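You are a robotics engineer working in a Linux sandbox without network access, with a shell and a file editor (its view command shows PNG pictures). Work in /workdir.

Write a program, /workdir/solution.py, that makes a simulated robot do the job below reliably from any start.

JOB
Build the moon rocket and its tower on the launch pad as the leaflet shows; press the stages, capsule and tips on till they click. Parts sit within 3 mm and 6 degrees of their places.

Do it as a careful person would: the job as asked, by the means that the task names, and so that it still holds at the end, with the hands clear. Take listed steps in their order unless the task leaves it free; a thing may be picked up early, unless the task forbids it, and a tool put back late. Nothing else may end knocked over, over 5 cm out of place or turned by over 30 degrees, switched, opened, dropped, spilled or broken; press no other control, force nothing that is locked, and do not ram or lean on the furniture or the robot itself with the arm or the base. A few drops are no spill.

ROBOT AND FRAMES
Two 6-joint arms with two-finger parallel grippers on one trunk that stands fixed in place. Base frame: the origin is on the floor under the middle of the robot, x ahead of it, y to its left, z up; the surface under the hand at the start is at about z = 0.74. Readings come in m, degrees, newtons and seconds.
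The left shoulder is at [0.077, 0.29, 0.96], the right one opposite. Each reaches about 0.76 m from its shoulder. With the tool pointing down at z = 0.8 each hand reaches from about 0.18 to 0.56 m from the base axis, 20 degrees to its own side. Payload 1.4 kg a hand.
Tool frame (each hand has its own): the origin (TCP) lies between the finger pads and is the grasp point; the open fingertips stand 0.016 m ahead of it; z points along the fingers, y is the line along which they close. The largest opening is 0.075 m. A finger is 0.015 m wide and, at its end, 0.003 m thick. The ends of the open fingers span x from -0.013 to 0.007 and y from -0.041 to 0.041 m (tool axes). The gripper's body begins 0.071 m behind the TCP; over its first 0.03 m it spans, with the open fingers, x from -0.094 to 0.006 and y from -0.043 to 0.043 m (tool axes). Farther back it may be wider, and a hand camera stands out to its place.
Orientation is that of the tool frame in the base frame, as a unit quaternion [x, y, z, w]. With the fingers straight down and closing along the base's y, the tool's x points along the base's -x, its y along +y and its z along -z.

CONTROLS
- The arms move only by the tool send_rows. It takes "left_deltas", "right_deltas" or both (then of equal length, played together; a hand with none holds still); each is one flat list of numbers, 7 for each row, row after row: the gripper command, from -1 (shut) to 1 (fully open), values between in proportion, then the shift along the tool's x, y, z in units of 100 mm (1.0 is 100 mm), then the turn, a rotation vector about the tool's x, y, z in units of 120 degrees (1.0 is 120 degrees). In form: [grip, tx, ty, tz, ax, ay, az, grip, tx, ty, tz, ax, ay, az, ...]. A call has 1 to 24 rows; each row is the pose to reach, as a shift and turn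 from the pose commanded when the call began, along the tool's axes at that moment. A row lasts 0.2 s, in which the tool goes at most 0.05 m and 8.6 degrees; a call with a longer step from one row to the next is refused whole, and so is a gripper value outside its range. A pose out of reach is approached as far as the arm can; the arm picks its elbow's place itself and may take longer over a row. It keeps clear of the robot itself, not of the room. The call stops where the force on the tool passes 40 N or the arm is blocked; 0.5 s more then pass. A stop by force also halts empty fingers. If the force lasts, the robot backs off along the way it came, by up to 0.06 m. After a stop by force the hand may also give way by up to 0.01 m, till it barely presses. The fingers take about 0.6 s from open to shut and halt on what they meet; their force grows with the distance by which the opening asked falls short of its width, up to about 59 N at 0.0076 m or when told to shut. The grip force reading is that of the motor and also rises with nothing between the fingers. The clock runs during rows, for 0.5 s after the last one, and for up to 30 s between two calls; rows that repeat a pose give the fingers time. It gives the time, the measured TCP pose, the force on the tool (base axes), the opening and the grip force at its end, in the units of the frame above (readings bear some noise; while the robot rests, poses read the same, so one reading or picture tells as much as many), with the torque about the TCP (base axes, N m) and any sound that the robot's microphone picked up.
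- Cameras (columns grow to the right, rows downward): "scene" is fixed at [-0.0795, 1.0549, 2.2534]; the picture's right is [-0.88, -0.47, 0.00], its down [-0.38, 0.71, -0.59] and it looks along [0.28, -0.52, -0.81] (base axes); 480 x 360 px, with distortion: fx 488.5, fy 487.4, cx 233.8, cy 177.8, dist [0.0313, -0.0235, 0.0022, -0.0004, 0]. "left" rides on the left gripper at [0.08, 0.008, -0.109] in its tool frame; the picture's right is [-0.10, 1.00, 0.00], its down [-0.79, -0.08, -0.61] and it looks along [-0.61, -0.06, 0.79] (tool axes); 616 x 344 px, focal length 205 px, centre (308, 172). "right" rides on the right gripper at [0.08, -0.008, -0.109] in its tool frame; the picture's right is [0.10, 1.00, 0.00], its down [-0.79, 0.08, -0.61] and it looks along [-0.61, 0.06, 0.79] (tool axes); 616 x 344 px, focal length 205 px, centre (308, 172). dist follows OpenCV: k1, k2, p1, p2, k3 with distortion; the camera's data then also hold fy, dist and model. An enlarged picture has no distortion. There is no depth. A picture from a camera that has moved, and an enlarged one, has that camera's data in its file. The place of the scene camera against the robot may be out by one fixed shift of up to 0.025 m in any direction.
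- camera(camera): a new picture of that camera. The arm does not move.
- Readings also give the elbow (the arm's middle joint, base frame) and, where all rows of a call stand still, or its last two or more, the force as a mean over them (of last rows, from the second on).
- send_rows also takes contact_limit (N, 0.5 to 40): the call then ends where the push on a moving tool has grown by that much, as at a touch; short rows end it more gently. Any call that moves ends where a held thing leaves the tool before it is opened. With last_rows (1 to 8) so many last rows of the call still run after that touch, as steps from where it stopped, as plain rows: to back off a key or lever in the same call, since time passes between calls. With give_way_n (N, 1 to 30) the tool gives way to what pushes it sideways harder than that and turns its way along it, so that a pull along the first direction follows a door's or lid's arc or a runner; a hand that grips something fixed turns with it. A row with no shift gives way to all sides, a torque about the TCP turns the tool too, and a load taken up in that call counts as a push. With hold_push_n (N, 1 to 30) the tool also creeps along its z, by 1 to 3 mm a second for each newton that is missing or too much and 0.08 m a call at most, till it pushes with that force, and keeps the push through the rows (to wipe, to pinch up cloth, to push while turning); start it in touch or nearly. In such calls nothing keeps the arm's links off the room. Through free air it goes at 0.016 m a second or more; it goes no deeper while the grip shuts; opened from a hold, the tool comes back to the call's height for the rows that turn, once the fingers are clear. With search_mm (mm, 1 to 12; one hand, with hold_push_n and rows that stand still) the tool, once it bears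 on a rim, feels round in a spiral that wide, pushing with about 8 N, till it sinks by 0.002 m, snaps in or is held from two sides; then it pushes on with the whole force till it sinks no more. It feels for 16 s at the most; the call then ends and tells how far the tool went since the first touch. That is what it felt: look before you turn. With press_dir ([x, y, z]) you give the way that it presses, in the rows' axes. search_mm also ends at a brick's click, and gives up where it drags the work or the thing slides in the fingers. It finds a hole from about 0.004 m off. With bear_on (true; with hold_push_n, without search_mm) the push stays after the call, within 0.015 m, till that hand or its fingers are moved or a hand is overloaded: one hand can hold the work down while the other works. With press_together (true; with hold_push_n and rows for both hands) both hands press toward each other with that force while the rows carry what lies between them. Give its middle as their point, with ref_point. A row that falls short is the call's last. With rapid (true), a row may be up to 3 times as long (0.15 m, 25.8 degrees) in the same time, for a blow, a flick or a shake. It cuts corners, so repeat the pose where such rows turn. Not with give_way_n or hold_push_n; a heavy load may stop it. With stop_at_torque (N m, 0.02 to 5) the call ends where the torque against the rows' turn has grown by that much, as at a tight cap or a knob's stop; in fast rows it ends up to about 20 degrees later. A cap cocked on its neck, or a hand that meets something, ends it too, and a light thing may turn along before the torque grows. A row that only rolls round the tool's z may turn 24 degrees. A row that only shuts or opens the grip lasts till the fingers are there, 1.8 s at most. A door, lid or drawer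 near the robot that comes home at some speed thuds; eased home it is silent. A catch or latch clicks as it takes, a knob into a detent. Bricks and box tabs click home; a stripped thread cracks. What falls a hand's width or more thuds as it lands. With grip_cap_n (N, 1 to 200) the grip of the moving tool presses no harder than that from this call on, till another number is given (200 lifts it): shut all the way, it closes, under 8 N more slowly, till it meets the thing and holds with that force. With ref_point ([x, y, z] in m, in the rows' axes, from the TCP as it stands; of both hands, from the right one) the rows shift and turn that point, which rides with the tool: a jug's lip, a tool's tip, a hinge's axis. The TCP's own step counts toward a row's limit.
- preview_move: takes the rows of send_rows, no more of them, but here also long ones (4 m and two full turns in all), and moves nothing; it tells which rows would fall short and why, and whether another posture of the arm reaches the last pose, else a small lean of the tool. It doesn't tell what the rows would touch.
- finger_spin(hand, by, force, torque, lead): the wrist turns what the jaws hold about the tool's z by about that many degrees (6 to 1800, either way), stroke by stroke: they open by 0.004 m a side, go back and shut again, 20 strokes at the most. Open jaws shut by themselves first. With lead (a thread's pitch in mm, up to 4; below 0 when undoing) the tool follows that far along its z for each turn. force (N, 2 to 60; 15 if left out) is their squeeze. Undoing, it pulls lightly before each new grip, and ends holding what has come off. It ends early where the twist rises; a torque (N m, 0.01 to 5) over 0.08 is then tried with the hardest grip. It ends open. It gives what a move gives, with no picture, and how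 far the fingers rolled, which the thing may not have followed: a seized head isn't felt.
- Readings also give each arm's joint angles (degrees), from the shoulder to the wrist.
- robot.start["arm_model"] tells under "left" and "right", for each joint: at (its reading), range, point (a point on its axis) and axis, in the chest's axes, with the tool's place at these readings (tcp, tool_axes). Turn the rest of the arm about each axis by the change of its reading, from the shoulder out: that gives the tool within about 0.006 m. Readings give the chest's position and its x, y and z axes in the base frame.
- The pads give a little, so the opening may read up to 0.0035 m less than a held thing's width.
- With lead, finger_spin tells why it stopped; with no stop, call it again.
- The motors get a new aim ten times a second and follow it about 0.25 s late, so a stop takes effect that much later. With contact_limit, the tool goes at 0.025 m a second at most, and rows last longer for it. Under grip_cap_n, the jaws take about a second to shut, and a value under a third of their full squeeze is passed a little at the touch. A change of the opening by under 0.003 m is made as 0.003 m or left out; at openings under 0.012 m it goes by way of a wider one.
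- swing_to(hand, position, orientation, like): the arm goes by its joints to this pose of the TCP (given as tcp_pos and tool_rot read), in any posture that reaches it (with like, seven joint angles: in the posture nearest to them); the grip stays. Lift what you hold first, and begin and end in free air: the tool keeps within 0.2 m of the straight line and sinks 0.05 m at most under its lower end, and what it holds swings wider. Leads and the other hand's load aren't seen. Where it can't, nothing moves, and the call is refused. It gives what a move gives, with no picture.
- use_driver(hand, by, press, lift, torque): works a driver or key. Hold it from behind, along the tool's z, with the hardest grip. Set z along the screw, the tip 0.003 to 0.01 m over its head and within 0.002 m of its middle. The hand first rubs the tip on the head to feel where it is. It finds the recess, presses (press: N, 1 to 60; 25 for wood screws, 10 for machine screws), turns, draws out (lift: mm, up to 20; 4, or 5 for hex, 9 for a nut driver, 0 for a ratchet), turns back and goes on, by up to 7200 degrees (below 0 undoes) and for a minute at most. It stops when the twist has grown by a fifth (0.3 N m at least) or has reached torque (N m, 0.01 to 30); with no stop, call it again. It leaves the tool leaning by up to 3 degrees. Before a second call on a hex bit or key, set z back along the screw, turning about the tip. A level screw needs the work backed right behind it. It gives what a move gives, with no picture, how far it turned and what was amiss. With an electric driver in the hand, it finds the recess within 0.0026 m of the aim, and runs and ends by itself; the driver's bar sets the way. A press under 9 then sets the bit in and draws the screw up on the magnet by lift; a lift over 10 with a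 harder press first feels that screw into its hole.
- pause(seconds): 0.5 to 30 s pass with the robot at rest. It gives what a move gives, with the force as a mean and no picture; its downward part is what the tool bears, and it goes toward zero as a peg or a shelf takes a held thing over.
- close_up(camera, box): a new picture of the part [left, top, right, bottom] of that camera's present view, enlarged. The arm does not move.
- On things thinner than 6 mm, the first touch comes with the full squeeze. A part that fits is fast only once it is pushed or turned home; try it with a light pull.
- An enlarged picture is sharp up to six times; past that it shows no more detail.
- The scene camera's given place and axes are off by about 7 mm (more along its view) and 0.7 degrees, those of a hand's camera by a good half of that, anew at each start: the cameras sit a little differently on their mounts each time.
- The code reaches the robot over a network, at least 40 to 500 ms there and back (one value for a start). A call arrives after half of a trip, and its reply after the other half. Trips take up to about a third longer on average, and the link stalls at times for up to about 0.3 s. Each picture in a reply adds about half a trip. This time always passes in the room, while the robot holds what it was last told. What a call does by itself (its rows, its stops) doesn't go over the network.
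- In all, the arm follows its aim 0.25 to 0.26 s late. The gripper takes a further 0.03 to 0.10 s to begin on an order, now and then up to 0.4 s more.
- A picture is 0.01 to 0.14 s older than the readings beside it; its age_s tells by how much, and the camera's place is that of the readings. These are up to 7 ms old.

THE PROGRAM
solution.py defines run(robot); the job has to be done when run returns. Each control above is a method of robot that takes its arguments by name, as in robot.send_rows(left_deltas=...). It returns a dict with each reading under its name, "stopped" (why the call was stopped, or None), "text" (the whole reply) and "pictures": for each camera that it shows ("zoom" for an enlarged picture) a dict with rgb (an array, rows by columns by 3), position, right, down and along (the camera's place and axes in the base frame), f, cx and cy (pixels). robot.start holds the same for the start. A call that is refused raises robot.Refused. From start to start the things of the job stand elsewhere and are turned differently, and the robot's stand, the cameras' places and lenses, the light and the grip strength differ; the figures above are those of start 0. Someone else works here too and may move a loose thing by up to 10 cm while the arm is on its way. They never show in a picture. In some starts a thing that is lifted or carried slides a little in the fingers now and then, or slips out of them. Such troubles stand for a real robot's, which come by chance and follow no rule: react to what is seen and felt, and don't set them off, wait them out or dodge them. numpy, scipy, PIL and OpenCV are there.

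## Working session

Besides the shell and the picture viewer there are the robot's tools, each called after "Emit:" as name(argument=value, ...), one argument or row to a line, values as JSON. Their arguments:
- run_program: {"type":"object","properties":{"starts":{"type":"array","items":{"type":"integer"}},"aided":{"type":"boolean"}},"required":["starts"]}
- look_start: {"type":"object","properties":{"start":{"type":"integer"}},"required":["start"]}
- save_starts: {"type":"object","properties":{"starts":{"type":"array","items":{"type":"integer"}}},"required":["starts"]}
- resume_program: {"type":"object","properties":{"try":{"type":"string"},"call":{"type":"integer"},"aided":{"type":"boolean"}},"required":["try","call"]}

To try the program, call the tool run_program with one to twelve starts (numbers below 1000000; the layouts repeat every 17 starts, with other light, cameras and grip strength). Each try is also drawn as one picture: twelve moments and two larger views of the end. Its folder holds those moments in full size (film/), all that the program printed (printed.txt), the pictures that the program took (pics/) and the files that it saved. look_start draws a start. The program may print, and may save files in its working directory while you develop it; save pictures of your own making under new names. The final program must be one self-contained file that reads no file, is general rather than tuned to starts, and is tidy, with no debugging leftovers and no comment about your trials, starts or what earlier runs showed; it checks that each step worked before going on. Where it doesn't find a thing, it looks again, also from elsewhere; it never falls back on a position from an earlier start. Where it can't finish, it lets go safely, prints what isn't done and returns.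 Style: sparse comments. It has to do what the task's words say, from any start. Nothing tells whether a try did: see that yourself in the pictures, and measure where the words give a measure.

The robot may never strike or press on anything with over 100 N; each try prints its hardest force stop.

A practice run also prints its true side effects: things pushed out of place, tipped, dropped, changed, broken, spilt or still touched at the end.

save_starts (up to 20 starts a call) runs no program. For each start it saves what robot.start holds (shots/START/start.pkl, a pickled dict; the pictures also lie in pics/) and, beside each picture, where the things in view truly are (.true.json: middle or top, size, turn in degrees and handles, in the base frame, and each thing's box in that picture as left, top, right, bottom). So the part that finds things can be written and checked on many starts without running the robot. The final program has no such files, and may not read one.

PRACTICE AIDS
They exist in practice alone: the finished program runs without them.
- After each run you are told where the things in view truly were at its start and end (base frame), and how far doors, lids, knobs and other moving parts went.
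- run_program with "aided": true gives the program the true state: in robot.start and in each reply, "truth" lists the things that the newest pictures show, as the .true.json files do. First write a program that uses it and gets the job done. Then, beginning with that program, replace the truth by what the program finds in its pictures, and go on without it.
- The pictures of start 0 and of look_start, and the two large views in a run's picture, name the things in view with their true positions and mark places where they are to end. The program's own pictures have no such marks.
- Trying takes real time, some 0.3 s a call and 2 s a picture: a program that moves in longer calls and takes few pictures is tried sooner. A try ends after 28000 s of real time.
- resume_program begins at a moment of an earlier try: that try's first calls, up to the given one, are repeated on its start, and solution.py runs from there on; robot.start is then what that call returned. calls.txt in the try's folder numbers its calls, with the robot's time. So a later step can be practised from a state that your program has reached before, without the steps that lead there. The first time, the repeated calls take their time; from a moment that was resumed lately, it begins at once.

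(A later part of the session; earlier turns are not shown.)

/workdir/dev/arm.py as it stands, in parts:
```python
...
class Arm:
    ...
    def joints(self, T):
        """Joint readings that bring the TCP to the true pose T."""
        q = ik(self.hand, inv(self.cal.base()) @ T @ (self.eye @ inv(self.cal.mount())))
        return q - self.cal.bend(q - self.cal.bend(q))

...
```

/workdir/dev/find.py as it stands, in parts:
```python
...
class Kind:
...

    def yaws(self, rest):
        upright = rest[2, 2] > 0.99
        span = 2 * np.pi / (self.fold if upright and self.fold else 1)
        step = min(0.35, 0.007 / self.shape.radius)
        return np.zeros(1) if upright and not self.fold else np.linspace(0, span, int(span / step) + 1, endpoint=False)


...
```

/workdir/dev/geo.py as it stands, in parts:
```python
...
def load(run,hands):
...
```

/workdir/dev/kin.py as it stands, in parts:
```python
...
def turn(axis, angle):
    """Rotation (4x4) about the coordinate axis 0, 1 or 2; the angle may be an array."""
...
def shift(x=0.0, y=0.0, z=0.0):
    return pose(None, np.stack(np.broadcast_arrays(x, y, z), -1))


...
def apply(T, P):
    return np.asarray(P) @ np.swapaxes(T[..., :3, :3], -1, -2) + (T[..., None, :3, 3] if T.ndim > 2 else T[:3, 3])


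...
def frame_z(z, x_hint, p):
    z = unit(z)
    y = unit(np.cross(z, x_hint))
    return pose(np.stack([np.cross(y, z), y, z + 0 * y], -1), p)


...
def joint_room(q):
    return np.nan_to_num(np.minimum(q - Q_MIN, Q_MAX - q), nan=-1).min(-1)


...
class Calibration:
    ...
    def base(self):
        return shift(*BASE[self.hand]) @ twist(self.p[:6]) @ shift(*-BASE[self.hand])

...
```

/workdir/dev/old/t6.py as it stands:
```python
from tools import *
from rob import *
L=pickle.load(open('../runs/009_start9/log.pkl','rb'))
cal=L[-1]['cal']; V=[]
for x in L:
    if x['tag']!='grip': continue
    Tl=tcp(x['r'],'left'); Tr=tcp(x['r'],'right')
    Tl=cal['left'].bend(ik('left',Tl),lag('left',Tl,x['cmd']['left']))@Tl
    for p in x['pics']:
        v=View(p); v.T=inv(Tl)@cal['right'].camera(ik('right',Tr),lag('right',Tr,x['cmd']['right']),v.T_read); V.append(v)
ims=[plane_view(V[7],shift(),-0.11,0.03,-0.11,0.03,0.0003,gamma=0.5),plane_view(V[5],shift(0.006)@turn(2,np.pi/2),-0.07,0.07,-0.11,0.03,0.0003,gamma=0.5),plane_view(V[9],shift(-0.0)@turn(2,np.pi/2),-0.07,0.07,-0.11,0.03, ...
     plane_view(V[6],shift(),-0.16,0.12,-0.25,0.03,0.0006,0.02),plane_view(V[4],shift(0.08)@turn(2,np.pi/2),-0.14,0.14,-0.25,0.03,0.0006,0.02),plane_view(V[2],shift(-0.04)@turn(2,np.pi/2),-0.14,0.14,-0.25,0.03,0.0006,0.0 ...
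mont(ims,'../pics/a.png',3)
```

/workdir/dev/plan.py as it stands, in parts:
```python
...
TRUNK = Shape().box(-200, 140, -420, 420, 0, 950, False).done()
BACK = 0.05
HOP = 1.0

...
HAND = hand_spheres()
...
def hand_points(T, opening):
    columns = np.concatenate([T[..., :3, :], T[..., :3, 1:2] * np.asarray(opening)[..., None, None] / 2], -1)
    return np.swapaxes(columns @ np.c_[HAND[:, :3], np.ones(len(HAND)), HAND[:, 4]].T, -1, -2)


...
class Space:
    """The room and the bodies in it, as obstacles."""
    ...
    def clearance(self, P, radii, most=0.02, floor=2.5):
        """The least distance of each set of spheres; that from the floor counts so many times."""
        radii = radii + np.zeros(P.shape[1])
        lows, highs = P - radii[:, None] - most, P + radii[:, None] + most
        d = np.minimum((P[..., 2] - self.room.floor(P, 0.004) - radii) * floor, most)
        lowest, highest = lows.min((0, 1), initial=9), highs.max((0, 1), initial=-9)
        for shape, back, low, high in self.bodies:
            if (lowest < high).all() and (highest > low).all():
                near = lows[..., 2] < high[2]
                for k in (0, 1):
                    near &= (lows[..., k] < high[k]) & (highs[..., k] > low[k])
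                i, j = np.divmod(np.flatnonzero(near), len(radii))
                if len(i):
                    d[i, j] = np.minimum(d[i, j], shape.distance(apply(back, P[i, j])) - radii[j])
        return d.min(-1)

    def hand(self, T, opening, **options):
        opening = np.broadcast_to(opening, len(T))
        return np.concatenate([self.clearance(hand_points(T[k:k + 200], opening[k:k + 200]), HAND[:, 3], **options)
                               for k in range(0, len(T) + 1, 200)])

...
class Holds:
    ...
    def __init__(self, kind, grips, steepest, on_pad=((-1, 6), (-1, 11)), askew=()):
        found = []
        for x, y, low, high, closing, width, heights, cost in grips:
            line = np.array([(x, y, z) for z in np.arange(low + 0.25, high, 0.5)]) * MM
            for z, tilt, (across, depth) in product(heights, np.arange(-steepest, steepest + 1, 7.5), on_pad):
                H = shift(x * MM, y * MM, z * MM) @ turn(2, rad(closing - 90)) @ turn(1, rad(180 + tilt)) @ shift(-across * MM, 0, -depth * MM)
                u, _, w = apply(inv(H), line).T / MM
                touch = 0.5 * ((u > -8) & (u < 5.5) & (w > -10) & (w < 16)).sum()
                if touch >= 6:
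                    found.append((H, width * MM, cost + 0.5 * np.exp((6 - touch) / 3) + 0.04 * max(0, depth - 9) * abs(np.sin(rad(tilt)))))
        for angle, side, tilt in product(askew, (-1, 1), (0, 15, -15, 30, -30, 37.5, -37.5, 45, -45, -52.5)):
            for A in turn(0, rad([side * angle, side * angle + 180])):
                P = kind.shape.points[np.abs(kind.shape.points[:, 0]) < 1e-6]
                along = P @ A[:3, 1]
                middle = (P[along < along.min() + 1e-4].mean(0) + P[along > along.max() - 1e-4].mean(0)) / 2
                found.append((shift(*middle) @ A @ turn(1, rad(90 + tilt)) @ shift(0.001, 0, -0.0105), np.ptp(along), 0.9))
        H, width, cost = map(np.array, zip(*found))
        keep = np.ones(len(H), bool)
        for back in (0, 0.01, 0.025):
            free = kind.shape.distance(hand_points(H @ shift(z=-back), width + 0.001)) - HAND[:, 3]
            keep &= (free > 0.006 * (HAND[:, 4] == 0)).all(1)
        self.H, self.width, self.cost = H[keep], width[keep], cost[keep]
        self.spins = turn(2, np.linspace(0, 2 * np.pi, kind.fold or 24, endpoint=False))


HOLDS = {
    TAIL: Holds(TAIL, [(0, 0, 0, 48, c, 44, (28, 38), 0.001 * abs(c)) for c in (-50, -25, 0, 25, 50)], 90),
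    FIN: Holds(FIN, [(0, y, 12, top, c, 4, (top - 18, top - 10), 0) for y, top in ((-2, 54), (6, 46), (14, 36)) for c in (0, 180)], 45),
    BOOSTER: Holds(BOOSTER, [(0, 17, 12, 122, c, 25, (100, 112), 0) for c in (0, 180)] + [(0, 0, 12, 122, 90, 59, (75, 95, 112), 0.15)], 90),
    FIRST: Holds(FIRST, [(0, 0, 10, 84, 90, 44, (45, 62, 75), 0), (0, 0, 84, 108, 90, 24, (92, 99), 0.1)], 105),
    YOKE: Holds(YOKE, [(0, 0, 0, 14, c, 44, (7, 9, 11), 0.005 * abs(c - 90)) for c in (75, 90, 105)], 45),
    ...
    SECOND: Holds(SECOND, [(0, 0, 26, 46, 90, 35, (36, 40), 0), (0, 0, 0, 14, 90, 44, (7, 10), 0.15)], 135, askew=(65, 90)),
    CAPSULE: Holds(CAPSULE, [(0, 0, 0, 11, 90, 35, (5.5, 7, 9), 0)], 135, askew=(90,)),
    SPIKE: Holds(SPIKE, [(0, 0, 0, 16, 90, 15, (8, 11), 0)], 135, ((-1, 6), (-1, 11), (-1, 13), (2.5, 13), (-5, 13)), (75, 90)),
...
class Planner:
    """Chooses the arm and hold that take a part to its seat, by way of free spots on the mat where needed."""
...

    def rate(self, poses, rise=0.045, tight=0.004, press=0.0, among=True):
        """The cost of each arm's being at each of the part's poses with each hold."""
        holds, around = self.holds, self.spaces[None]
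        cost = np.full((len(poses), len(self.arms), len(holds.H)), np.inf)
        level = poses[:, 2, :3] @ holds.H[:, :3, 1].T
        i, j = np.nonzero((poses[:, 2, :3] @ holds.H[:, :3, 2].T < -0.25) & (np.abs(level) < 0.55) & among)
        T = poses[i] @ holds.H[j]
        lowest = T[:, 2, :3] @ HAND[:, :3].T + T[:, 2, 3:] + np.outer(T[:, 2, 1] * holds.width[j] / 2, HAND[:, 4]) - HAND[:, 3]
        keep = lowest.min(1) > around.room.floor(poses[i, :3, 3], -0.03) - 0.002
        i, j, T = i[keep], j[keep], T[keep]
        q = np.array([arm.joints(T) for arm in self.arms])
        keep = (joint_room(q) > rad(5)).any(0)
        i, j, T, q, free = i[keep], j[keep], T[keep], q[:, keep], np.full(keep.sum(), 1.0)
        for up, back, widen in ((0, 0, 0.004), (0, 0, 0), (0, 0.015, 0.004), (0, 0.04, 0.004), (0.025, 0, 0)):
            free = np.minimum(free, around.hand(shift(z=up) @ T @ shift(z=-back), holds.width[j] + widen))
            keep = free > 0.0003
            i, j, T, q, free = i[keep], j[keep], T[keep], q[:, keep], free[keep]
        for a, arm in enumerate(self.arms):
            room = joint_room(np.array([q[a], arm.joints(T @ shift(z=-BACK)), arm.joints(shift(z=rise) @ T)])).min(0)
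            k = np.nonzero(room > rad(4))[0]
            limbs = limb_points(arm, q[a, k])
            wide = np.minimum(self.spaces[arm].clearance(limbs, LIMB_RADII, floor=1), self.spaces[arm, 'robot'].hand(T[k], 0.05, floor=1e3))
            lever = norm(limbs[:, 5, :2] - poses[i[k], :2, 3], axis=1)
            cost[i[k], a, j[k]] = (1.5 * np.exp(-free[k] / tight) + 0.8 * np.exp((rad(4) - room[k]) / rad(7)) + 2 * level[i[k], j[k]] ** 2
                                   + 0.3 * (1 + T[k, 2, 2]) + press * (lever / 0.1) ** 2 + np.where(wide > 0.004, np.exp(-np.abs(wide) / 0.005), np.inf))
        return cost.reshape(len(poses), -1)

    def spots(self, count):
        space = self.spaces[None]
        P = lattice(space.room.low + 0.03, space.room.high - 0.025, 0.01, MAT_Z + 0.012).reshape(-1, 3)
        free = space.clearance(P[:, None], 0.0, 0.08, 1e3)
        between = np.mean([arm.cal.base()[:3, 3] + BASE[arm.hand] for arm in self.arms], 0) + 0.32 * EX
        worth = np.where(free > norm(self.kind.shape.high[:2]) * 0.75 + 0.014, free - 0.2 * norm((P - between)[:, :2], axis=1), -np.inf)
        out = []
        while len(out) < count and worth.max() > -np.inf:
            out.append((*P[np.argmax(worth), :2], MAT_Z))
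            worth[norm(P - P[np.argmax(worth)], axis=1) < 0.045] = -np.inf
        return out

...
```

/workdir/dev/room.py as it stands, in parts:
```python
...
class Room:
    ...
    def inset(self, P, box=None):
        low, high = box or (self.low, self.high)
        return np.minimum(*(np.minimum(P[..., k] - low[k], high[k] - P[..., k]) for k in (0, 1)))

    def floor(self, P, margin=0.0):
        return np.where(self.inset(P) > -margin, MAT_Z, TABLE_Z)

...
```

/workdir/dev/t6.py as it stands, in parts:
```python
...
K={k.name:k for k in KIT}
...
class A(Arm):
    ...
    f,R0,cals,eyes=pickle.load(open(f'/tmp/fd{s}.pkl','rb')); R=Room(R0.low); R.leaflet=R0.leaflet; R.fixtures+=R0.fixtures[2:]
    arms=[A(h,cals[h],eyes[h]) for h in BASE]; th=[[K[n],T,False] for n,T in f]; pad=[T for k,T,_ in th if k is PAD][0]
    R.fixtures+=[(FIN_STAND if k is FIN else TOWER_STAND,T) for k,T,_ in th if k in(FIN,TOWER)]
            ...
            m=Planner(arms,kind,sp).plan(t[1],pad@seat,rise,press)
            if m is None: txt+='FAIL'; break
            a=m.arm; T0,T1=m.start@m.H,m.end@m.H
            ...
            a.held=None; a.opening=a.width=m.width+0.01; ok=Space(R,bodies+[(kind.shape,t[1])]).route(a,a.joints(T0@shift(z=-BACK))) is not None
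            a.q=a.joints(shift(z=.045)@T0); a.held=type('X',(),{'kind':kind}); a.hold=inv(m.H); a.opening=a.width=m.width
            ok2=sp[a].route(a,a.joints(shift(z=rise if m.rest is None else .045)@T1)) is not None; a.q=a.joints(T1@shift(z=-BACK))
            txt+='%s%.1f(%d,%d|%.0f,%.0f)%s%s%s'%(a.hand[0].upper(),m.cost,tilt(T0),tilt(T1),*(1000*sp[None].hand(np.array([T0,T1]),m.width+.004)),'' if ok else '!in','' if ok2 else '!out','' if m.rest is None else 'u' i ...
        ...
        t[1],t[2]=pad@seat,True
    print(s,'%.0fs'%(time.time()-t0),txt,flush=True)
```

```bash
cd /workdir/dev; sed -i "s/if m is None: txt+='FAIL'; break/if m is None: txt+='FAIL%s'%(t[1][:2,3]); break/" t6.py; export OMP_NUM_THREADS=1 OPENBLAS_NUM_THREADS=1; (python3 t6.py 0 1 2 3 5 6 7 8 >/tmp/a.txt & python3 t6.py 9 10 11 12 13 14 15 16 > /tmp/b.txt; wait); cat /tmp/a.txt /tmp/b.txt | grep -v '^{' | sed 's/taiun:/T:/;s/finfi:/F:/g;s/boopa:/B:/g;s/first:/1:/;s/yokyo:/Y:/;s/booti:/t:/g;s/secst:/2:/;s/capca:/C:/;s/spisp:/S:/;s/lauto:/W:/'
```

```text
0 21s  T:L1.2(-22,-22|15,14) F:L1.2(0,0|14,14) F:L1.5(-23,-22|6,9) B:L1.2(22,22|20,20) B:L1.6(-37,-37|20,19) 1:L1.9(37,-52|20,9) Y:L2.2(-22,-22|7,3) t:FAIL[ 0.65 -0.01] t:R4.8(-40,-41|5,14)lL2.8(40,-60|11,3) t:R4.4(-47,38|9,10)uL2.3(-29,-30|10,4) t:R4.8(33,-46|11,13)uL2.4(-29,-30|10,3) 2:R4.1(-30,-7|9,20)lL2.0(37,-60|13,12) C:L4.7(-30,-30|1,3) S:R4.7(-21,-22|5,6)lL2.5(14,-75|3,4) W:R2.6(-44,-45|20,20)uL1.3(-37,-37|20,11)
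1 17s  T:L1.1(-7,-7|20,15) F:L1.4(-22,-22|13,6) F:L2.3(-7,-7|20,20)uR1.2(-37,-37|20,13) B:L1.1(-15,-15|20,20) B:L1.1(-15,-15|20,20) 1:L2.1(39,-52|13,12) Y:L1.9(0,0|11,5) t:L6.6(-4,-4|4,4)lL3.3(26,-75|14,3) t:L5.3(17,10|10,19)lL3.5(33,-67|10,1) t:L3.5(-39,60|13,2) t:R3.1(32,-67|12,3) 2:R3.6(-8,-16|20,16)lR2.1(37,-60|12,12) C:L3.4(-7,-7|3,3) S:L3.8(15,-75|5,2) W:L1.2(-37,-37|20,20)
2 15s  T:L1.1(-15,-15|19,14) F:L1.3(-14,-15|13,9) F:L2.3(-7,-7|17,20)uR1.2(-29,-30|20,9) B:L1.1(-22,-22|20,20) B:L1.4(-37,-37|20,19) 1:L3.0(26,-67|5,5) Y:R2.3(-30,-37|8,3) t:L3.6(-44,52|7,2) t:R4.5(-49,38|10,10)uL2.4(-29,-30|10,3) t:L4.0(-48,52|10,2) t:R3.2(37,-59|11,3) 2:L2.8(-51,45|7,7) C:FAIL[ 0.35 -0.19] S:R3.4(15,-74|2,4) W:R1.2(-37,-37|20,13)
3 20s  T:L1.1(-15,-15|20,14) F:L1.2(-14,-15|13,9) F:L1.2(0,0|19,14) B:L1.4(-29,-30|20,20) B:L1.2(22,22|20,20) 1:L2.8(-37,52|20,6) Y:L2.0(-21,-22|13,3) t:L4.1(25,-75|11,0) t:R5.5(-19,-11|10,20)lR3.8(33,-67|12,1) t:L3.1(33,-67|12,3) t:R4.5(-10,-11|14,15)lR3.1(33,-67|12,3) 2:R3.7(-15,-21|19,20)lR2.3(37,-59|12,12) C:R5.9(0,0|5,6)uL3.7(-22,-22|2,3) S:L2.7(15,-75|3,4) W:R1.1(-30,-29|20,17)
5 22s  T:L1.2(-15,-15|19,14) F:L1.8(-29,-30|7,4) F:L1.3(-15,-14|11,9) B:L1.3(-22,-22|20,20) B:L1.2(-15,-15|20,13) 1:L3.1(36,-67|20,4) Y:L2.1(-22,-22|7,3) t:R4.2(-49,38|9,10)uL2.2(-22,-22|12,5) t:R5.2(-24,-25|17,17)lR3.8(40,-59|11,1) t:R4.2(27,-75|8,2) t:FAIL[ 0.56 -0.26] 2:R3.8(-16,-6|16,20)lR2.3(37,-60|12,14) C:L3.7(-22,-22|2,2) S:R2.7(10,-75|7,3) W:R1.2(-37,-37|20,19)
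6 25s  T:L1.2(-9,-15|20,14) F:L1.2(-7,-7|14,12) F:L2.4(-22,-22|20,20)uR1.2(-37,-37|20,13) B:L1.1(-14,-15|20,20) B:L3.5(0,0|14,15)lL1.7(37,-52|7,17) 1:L3.5(-15,-14|20,20)lR2.2(37,-52|20,9) Y:L2.1(7,7|9,4) t:L3.7(-32,67|14,2) t:R4.7(-5,-4|14,16)lL3.3(-48,52|13,2) t:FAIL[ 0.21 -0.09] t:R5.2(-2,-3|16,17)lR3.8(33,-67|13,1) 2:L2.6(-52,45|6,7) C:L3.7(-27,-37|3,3) S:R4.3(0,0|7,8)lR2.5(14,-74|3,4) W:L1.2(-37,-37|20,13)
7 14s  T:L1.2(0,0|11,15) F:L1.1(0,0|19,14) F:L1.1(-1,0|19,14) B:L1.3(-30,-30|20,20) B:L4.2(0,0|15,15)lL2.3(29,-60|3,8) 1:L2.8(26,-67|6,6) Y:L2.0(-15,-15|8,3) t:R3.0(33,-67|13,3) t:R3.0(32,-67|14,3) t:R4.0(-48,38|9,10)uL1.9(-15,-15|13,5) t:R5.1(-15,-3|11,20)lL3.6(33,-67|10,1) 2:R2.6(-45,52|15,20)uL1.2(-15,-15|20,15) C:R3.7(-31,-52|7,3) S:R3.1(38,-52|4,3) W:R1.8(-74,-75|20,13)
8 19s  T:L1.1(-22,-22|20,14) F:L1.3(7,7|18,13) F:L1.2(-14,-15|13,9) B:L1.1(-22,-22|20,20) B:L1.2(-37,-37|20,20) 1:L1.9(36,-45|10,11) Y:L2.1(-14,-15|9,3) t:L3.5(-48,52|13,2) t:R3.8(-40,60|13,2) t:R4.2(-47,38|8,10)uL2.1(-22,-22|12,5) t:R4.9(-5,-4|15,16)lL3.6(-48,52|13,1) 2:R2.5(30,-67|13,14) C:R5.9(1,0|6,6)uL3.6(-22,-22|2,2) S:R4.6(-15,-14|5,7)lR2.5(14,-74|3,4) W:R1.6(-75,-74|20,12)
9 17s  T:L1.1(8,7|20,14) F:L1.2(-7,-7|14,12) F:L2.2(-29,-30|7,3) B:L1.3(-22,-22|20,20) B:L1.3(-22,-22|20,19) 1:L3.9(-16,-16|20,20)lL2.3(33,-60|12,7) Y:L2.1(-15,-15|8,3) t:L3.7(-47,52|10,1) t:L5.4(-12,-11|14,15)lR4.1(33,-67|10,1) t:R3.3(34,-67|8,3) t:R3.0(32,-67|11,3) 2:L2.5(-52,45|7,7) C:R7.6(-29,-29|0,1)uL3.6(-22,-22|2,3) S:R4.8(-29,-30|5,6)lL2.6(14,-75|3,4) W:R1.2(-37,-37|20,19)
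10 17s  T:L1.2(-15,0|20,15) F:L1.1(0,0|19,14) F:L1.1(0,0|19,14) B:L1.2(-22,-22|20,20) B:L1.2(-30,-30|20,20) 1:L3.8(-15,-21|20,20)lR2.4(33,-59|12,8) Y:L2.3(-22,-22|7,3) t:R2.8(32,-67|11,3) t:L4.3(-35,-34|15,15)lR2.9(33,-67|12,3) t:R3.0(32,-67|11,3) t:R4.1(-51,37|10,11)uL2.0(-15,-15|8,3) 2:L3.5(-16,-6|16,20)lL1.9(37,-59|12,12) C:R4.2(-30,-29|1,3) S:R3.6(-29,60|5,2) W:R1.3(-52,-52|20,16)
11 20s  T:L1.1(-7,-7|20,15) F:L1.2(-6,-7|14,12) F:L2.4(-7,-7|19,20)uR1.3(-45,-45|20,14) B:L1.2(-22,-22|20,20) B:L1.1(-15,-15|20,20) 1:L2.8(-37,52|20,20)uL1.4(-22,-22|20,9) Y:L2.1(7,7|9,4) t:R4.0(-47,38|9,10)uL1.9(-15,-15|13,5) t:R5.2(-16,-10|7,19)lL3.3(40,-60|12,1) t:R4.2(-5,-4|15,16)lL2.9(33,-67|12,3) t:R4.4(1,3|15,16)lR3.0(40,-59|11,3) 2:L2.7(-52,45|7,7) C:L4.0(-23,-22|0,3) S:R3.0(16,-75|1,4) W:R1.3(-53,-52|20,16)
12 20s  T:L1.2(-19,-7|20,15) F:L1.4(7,7|8,19) F:L1.2(-7,-7|14,12) B:L1.2(-15,-14|20,20) B:L1.7(-60,-60|20,8) 1:L4.0(-21,-21|20,20)lL2.1(39,-52|12,9) Y:L2.0(-24,-15|9,3) t:L4.4(-27,-26|16,16)lR3.0(40,-60|11,3) t:FAIL[ 0.64 -0.04] t:R4.8(-26,-26|15,16)lR3.3(25,-75|14,3) t:R4.3(-45,38|10,9)uL2.2(-22,-22|12,4) 2:R3.9(-16,-7|20,20)lL2.0(37,-60|13,12) C:FAIL[0.64 0.11] S:L2.8(16,-75|3,4) W:L2.5(-44,-45|20,20)uL1.1(-22,-22|20,12)
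13 18s  T:L1.1(0,0|20,15) F:L1.2(-14,-15|11,9) F:L1.3(-1,0|19,14) B:L1.2(22,22|20,20) B:L1.2(-37,-37|20,20) 1:L2.3(-45,45|11,7) Y:L2.1(-22,-23|7,3) t:L4.8(-24,-25|12,13)lL3.1(40,-60|11,3) t:R5.1(-16,11|15,19)lR3.7(33,-67|13,1) t:R4.1(-3,-3|16,17)lL2.8(40,-60|11,3) t:FAIL[ 0.71 -0.16] 2:R3.0(39,-74|11,13) C:FAIL[0.7  0.02] S:FAIL[ 0.7  -0.11] W:R1.3(-52,-52|20,20)
14 23s  T:L1.1(-14,-15|20,14) F:L1.2(-14,-15|18,7) F:L2.4(1,0|19,20)uL1.3(-22,-22|20,9) B:L1.2(-22,-22|20,20) B:L1.3(-37,-37|20,20) 1:L3.7(-7,-7|17,20)lR2.5(29,-60|11,9) Y:R2.6(-45,-45|5,3) t:L5.1(-10,-10|8,15)lL3.3(-48,52|13,2) t:R4.2(-49,38|12,11)uL1.9(-7,-7|10,4) t:FAIL[ 0.65 -0.02] t:R4.1(-46,38|12,11)uL1.9(-7,-7|10,4) 2:L4.1(0,0|4,20)lL2.0(37,-59|12,16) C:L3.2(-15,-15|3,3) S:L6.7(-45,0|2,1)lR2.5(14,-75|3,4) W:L1.1(-30,-30|20,18)
15 18s  T:L1.1(-23,-22|20,14) F:L1.2(2,0|19,14) F:L1.4(15,15|18,13) B:L1.1(-22,-22|20,20) B:FAIL[0.57 0.48] 1:L3.4(-7,-7|14,20)lL2.1(29,-60|14,8) Y:L2.0(-14,-15|9,3) t:L3.8(-45,52|6,1) t:R3.1(33,-67|11,3) t:R4.4(-19,-19|12,14)lR2.9(33,-67|12,3) t:R3.5(-46,52|11,2) 2:L3.2(-22,-21|15,15)lR2.0(37,-59|12,12) C:R4.0(-21,-22|1,2) S:FAIL[ 0.5  -0.37] W:R1.1(-29,-29|20,17)
16 21s  T:L1.2(-30,-30|20,14) F:L1.6(-29,-30|13,4) F:L2.6(7,7|20,20)uL1.2(-22,-22|20,9) B:L1.1(-29,-30|20,20) B:L1.2(-45,-45|20,20) 1:L2.5(33,-60|12,9) Y:L2.2(-33,-37|12,3) t:L2.8(41,-59|12,3) t:R5.4(3,3|17,16)lR4.0(40,-60|11,1) t:R2.9(32,-67|12,3) t:R4.2(2,3|16,16)lR2.8(40,-60|11,3) 2:R3.8(-37,-37|15,15)lR2.5(40,-60|10,15) C:R3.4(-28,-45|12,3) S:R2.7(14,-75|3,4) W:R1.1(-29,-30|20,17)
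```

```bash
cd /workdir/dev; cat > t8.py <<'E'
from t6 import *
import plan
for s,name,xy in [(0,'booster tip',(.65,-.01)),(2,'capsule',(.35,-.19)),(5,'booster tip',(.56,-.26)),(6,'booster tip',(.21,-.09)),(12,'booster tip',(.64,-.04)),(12,'capsule',(.64,.11)),(13,'booster tip',(.71,-.16)),(13,'capsule',(.7,.02)),(13,'spike',(.7,-.11)),(14,'booster tip',(.65,-.02)),(15,'booster pair',(.57,.48)),(15,'spike',(.5,-.37))]:
    f,R,cals,eyes=pickle.load(open(f'/tmp/fd{s}.pkl','rb'))
    arms=[A(h,cals[h],eyes[h]) for h in BASE]; kind=K[name]
    T=min([T for n,T in f if n==name],key=lambda T:norm(T[:2,3]-xy)); txt='%d %s %s dir %.0f low %.1f inset %.0f: '%(s,name,T[:3,3]*1000,deg(np.arctan2(T[1,2],T[0,2])),1000*apply(T,kind.shape.points)[:,2].min(),1000*R.inset(apply(T,kind.shape.middle)))
    oth=[(K[m].shape,U) for m,U in f if U is not T and m in('launch tower','launch pad','spike','capsule','second stage')]
    if not kind.fold and T[2,2]<0.99: T=frame_z(T[:3,2],-EZ,T[:3,3])
    for tag,b,rob in (('bare',[],0),('trunk',[],1),('fix',R.fixtures,0),('leaf',R.leaflet,0),('oth',oth,0)):
        S=Space(R,b); sp={None:S}
        for a in arms: sp[a]=S; sp[a,'robot']=Space(R,[(TRUNK,a.cal.base())]*rob)
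        P=Planner(arms,kind,sp); c=P.rate(T@P.holds.spins)
        txt+=' %s %d %.1f'%(tag,np.isfinite(c).sum(),c.min())
    print(txt,' dist',[round(norm((T[:3,3]-apply(a.cal.base(),BASE[a.hand]))[:2]),3).item() for a in arms])
E
export OMP_NUM_THREADS=1 OPENBLAS_NUM_THREADS=1; python3 t8.py
```

```text
0 booster tip [645.32  -8.08 761.99] dir 14 low 747.2 inset 8:  bare 0 inf trunk 0 inf fix 0 inf leaf 0 inf oth 0 inf  dist [0.644, 0.661]
2 capsule [ 352.41 -187.46  745.52] dir 89 low 745.1 inset 52:  bare 0 inf trunk 0 inf fix 0 inf leaf 0 inf oth 0 inf  dist [0.585, 0.314]
5 booster tip [ 559.38 -262.62  752.88] dir -173 low 738.3 inset -25:  bare 0 inf trunk 0 inf fix 0 inf leaf 0 inf oth 0 inf  dist [0.747, 0.496]
6 booster tip [214.24 -89.74 753.61] dir 4 low 739.0 inset -19:  bare 242 0.0 trunk 29 0.2 fix 242 0.0 leaf 242 0.0 oth 25 1.3  dist [0.417, 0.252]
12 booster tip [641.62 -37.97 761.63] dir 149 low 747.3 inset 43:  bare 7 0.2 trunk 7 0.2 fix 7 0.2 leaf 7 0.2 oth 0 inf  dist [0.67, 0.628]
12 capsule [637.47 109.82 747.85] dir 130 low 747.7 inset 33:  bare 4 1.4 trunk 4 1.4 fix 4 1.4 leaf 4 1.4 oth 4 1.4  dist [0.605, 0.699]
13 booster tip [ 713.76 -164.24  762.5 ] dir 112 low 748.2 inset 13:  bare 0 inf trunk 0 inf fix 0 inf leaf 0 inf oth 0 inf  dist [0.801, 0.665]
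13 capsule [697.55  24.04 747.68] dir 160 low 747.6 inset 23:  bare 0 inf trunk 0 inf fix 0 inf leaf 0 inf oth 0 inf  dist [0.693, 0.712]
13 spike [ 697.82 -113.01  755.68] dir 126 low 747.7 inset 31:  bare 0 inf trunk 0 inf fix 0 inf leaf 0 inf oth 0 inf  dist [0.759, 0.661]
14 booster tip [651.58 -21.26 755.48] dir 171 low 740.4 inset -65:  bare 4 0.5 trunk 4 0.5 fix 4 0.5 leaf 0 inf oth 0 inf  dist [0.671, 0.663]
15 booster pair [572.65 482.77 752.83] dir 107 low 740.1 inset -98:  bare 0 inf trunk 0 inf fix 0 inf leaf 0 inf oth 0 inf  dist [0.533, 0.937]
15 spike [ 497.14 -373.79  747.24] dir 48 low 739.7 inset -12:  bare 0 inf trunk 0 inf fix 0 inf leaf 0 inf oth 0 inf  dist [0.793, 0.449]
```

```bash
cd /workdir/dev; cat > t9.py <<'E'
from t6 import *
for s,name,xy in [(0,'booster tip',(.65,-.01)),(5,'booster tip',(.56,-.26)),(13,'booster tip',(.71,-.16)),(13,'capsule',(.7,.02)),(13,'spike',(.7,-.11)),(15,'spike',(.5,-.37))]:
    f,R,cals,eyes=pickle.load(open(f'/tmp/fd{s}.pkl','rb'))
    arms=[A(h,cals[h],eyes[h]) for h in BASE]; kind=K[name]; H=HOLDS[kind]
    T=min([T for n,T in f if n==name],key=lambda T:norm(T[:2,3]-xy))
    if not kind.fold and T[2,2]<0.99: T=frame_z(T[:3,2],-EZ,T[:3,3])
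    U=((T@H.spins)[:,None]@H.H).reshape(-1,4,4); w=np.tile(H.width,len(H.spins)); k=(U[:,2,2]<-.25)&(abs(U[:,2,1])<.55); U=U[k]; w=w[k]
    d=hand_points(U,w+.004)[...,2]-R.floor(hand_points(U,w+.004),.004)-HAND[:,3]; fl=d.min(1)
    for a in arms:
        q=a.joints(U); r=joint_room(q); rb=joint_room(a.joints(U@shift(z=-BACK))); ru=joint_room(a.joints(shift(z=.045)@U))
        ok=r>0
        if ok.any():
            b=np.argmax(np.where(ok,fl,-1))
            print(s,name,a.hand,len(U),'floor',(fl>0).sum(),'ik',(r>0).sum(),'both',((fl>0)&(r>0)).sum(),((fl>0)&(r>rad(5))).sum(),((fl>0)&(r>rad(5))&(rb>rad(4))).sum(),((fl>0)&(r>rad(5))&(ru>rad(4))).sum(),'best floor %.1f'%(1000*fl[b]),HAND[d[b].argmin()]*1000,deg(q[b]).round(),deg(a.cal.p[6:12]))
E
export OMP_NUM_THREADS=1 OPENBLAS_NUM_THREADS=1; python3 t9.py
```

```text
0 booster tip left 2440 floor 822 ik 85 both 4 2 2 0 best floor 3.6 [  89.    8. -121.   26.    0.] [-20.  83.  26.  26.  28.  13.] [-0.    0.18 -0.11  2.49  1.57  1.79]
0 booster tip right 2440 floor 822 ik 2 both 0 0 0 0 best floor -41.1 [  89.    8. -121.   26.    0.] [ 19.  81.  45.   2. -51. -70.] [-0.    0.39  0.11 -0.63 -2.16  1.63]
5 booster tip left 2426 floor 279 ik 12 both 0 0 0 0 best floor -33.2 [  89.   -8. -121.   26.    0.] [-47.  87.  35.  -5.  18.  40.] [-0.    0.33 -0.4  -1.84 -2.48  3.31]
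5 booster tip right 2426 floor 279 ik 1123 both 89 89 85 85 best floor 7.0 [    4.55    -1.45    16.       1.45 -1000.  ] [ 5. 73. 38. 66.  1. -5.] [-0.   -0.08 -0.04  0.33 -0.71  1.1 ]
13 booster tip right 2440 floor 534 ik 228 both 7 7 7 4 best floor 1.1 [   4.55    1.45   16.      1.45 1000.  ] [  14.   82.   24.   43.   -9. -105.] [-0.   -0.72  0.04  2.65 -0.89  1.45]
13 capsule left 3024 floor 192 ik 120 both 0 0 0 0 best floor -9.2 [  89.   -8. -121.   26.    0.] [-21.  81.  34.  10.  15.  12.] [0.   0.49 0.02 2.91 2.94 1.51]
13 capsule right 3024 floor 192 ik 77 both 0 0 0 0 best floor -29.6 [  89.    8. -121.   26.    0.] [ 23.  84.  34.   1. -20. -15.] [-0.   -0.72  0.04  2.65 -0.89  1.45]
13 spike left 2436 floor 143 ik 19 both 0 0 0 0 best floor -33.8 [  89.   -8. -121.   26.    0.] [-35.  94.  19.  -3.   0.  32.] [0.   0.49 0.02 2.91 2.94 1.51]
13 spike right 2436 floor 143 ik 260 both 0 0 0 0 best floor -2.1 [  -7.87    1.45   16.      1.45 1000.  ] [  19.   76.   39.   33.   -7. -109.] [-0.   -0.72  0.04  2.65 -0.89  1.45]
15 spike right 2456 floor 56 ik 971 both 33 18 18 18 best floor 2.8 [    4.55    -1.45    16.       1.45 -1000.  ] [-15.  49.  88.  45.  -2. 117.] [ 0.   -0.06 -0.08 -0.94  1.86  0.32]
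```

```bash
cd /workdir/dev; python3 - <<'E'
s=open('plan.py').read()
s=s.replace("""        d = np.minimum((P[..., 2] - self.room.floor(P, 0.004) - radii) * floor, most)
""","""        d = np.minimum((P[..., 2] - self.room.floor(P, 0.003) - radii) * floor, most) if floor else np.full(P.shape[:2], most)
""")
s=s.replace("that from the floor counts so many times.","that from the floor counts so many times, or not at all.")
s=s.replace("floor=1e3","floor=0").replace("0.08, 1e3)","0.08, 0)").replace(".hand(T[k], 0.05, floor=0)",".hand(T[k], holds.width[j[k]], floor=0)")
s=s.replace("""        for angle, side, tilt in product(askew, (-1, 1), (0, 15, -15, 30, -30, 37.5, -37.5, 45, -45, -52.5)):""","""        for angle, side, tilt, (across, depth) in product(askew, (-1, 1), (0, 15, -15, 30, -30, 37.5, -37.5, -45, -52.5), on_pad[1:]):""")
s=s.replace("shift(0.001, 0, -0.0105), np.ptp(along), 0.9))","shift(-across * MM, 0, -depth * MM), np.ptp(along), 0.5 + 0.04 * depth))")
s=s.replace("[(0, 0, 12, 122, 90, 59, (75, 95, 112), 0.15)], 90)","[(0, 0, 12, 122, 90, 59, (35, 75, 95, 112), 0.15)]\n                   + [(0, 0, 12, 122, 90 + c, 25 + 34 * np.cos(rad(c)), (35, 70, 105), 0.5 + abs(c) / 40) for c in (-16, -8, 8, 16)], 90)")
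s=s.replace("[(0, 0, 0, 11, 90, 35, (5.5, 7, 9), 0)], 135","[(0, 0, 0, 11, 90, 35, (5.5, 7, 9), 0), (0, 0, 27, 34, 90, 7, (31, 33), 0.8)], 135")
s=s.replace("def rate(self, poses, rise=0.045,","def rate(self, poses, rise=LIFT,")
s=s.replace("BACK = 0.05\n","BACK, LIFT = 0.05, 0.018\n")
s=s.replace("(0.025, 0, 0)):","(LIFT, 0, 0)):")
open('plan.py','w').write(s)
s=open('find.py').read()
s=s.replace("""    def yaws(self, rest):""","""    def resting(self, T, room):
        \"\"\"The pose, laid flat on the floor unless the part is near the mat's edge.\"\"\"
        middle = apply(T, self.shape.middle)
        inset = room.inset(apply(T, self.shape.points))
        rest = min(self.rests, key=lambda rest: abs(np.arccos(rest[2, 2]) - np.arccos(T[2, 2].clip(-1, 1))))
        if inset.min() < 0 < inset.max() or abs(np.arccos(rest[2, 2]) - np.arccos(T[2, 2].clip(-1, 1))) > rad(7):
            return shift(z=max(0, np.max(room.floor(apply(T, self.skin), -0.003) - apply(T, self.skin)[:, 2]))) @ T
        along = T[:2, 0 if rest[2, 2] > 0.99 else 2]
        flat = shift(*middle[:2], room.floor(middle)) @ turn(2, np.arctan2(along[1], along[0])) @ rest
        return flat if rest[2, 2] > 0.99 or not self.fold or abs(T[2, 1]) < 0.12 else T

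    def yaws(self, rest):""")
open('find.py','w').write(s)
s=open('t6.py').read()
s=s.replace("th=[[K[n],T,False] for n,T in f]","th=[[K[n],K[n].resting(T,R),False] for n,T in f]").replace("a.q=a.joints(shift(z=.045)@T0)","a.q=a.joints(shift(z=LIFT)@T0@shift(z=-.03))").replace("shift(z=rise if m.rest is None else .045)@T1","shift(z=rise)@T1 if m.rest is None else shift(z=LIFT)@T1@shift(z=-.03)")
s=s.replace("    print(s,'%.0fs'%(time.time()-t0),txt,flush=True)","    print(s,'%.0fs'%(time.time()-t0),' '.join(x for x in txt.split(' ') if 'FAIL' in x or '!' in x or ']' in x or x.count('(')>2 or any(c+d+'.' in x for c in 'LR' for d in '6789')),'hops',txt.count('('),flush=True)")
open('t6.py','w').write(s)
E
export OMP_NUM_THREADS=1 OPENBLAS_NUM_THREADS=1; (python3 t6.py 0 1 2 3 4 5 6 7 8 >/tmp/a.txt & python3 t6.py 9 10 11 12 13 14 15 16 > /tmp/b.txt; wait); cat /tmp/a.txt /tmp/b.txt | grep -v '^{'
```

```text
0 28s booti:FAIL[ -0.01] hops 20
1 20s  hops 19
2 16s  hops 17
3 22s  hops 18
4 20s  hops 18
5 22s  hops 18
6 37s booti:L6.6(-18,-18|1,18)lL2.9(33,-67|10,3) hops 22
7 18s  hops 19
8 25s  hops 18
9 24s capca:R7.4(-29,-29|1,1)uL3.6(-22,-22|2,3) hops 19
10 20s  hops 19
11 21s  hops 20
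12 25s capca:FAIL[0.64 0.11] hops 21
13 24s booti:R6.0(29,3|2,20)lL3.0(33,-68|12,3) capca:FAIL[0.7 0.02] hops 18
14 31s booti:R6.5(-38,-38|4,4)lL2.9(33,-67|12,3) hops 23
15 26s  hops 20
16 27s  hops 19
```

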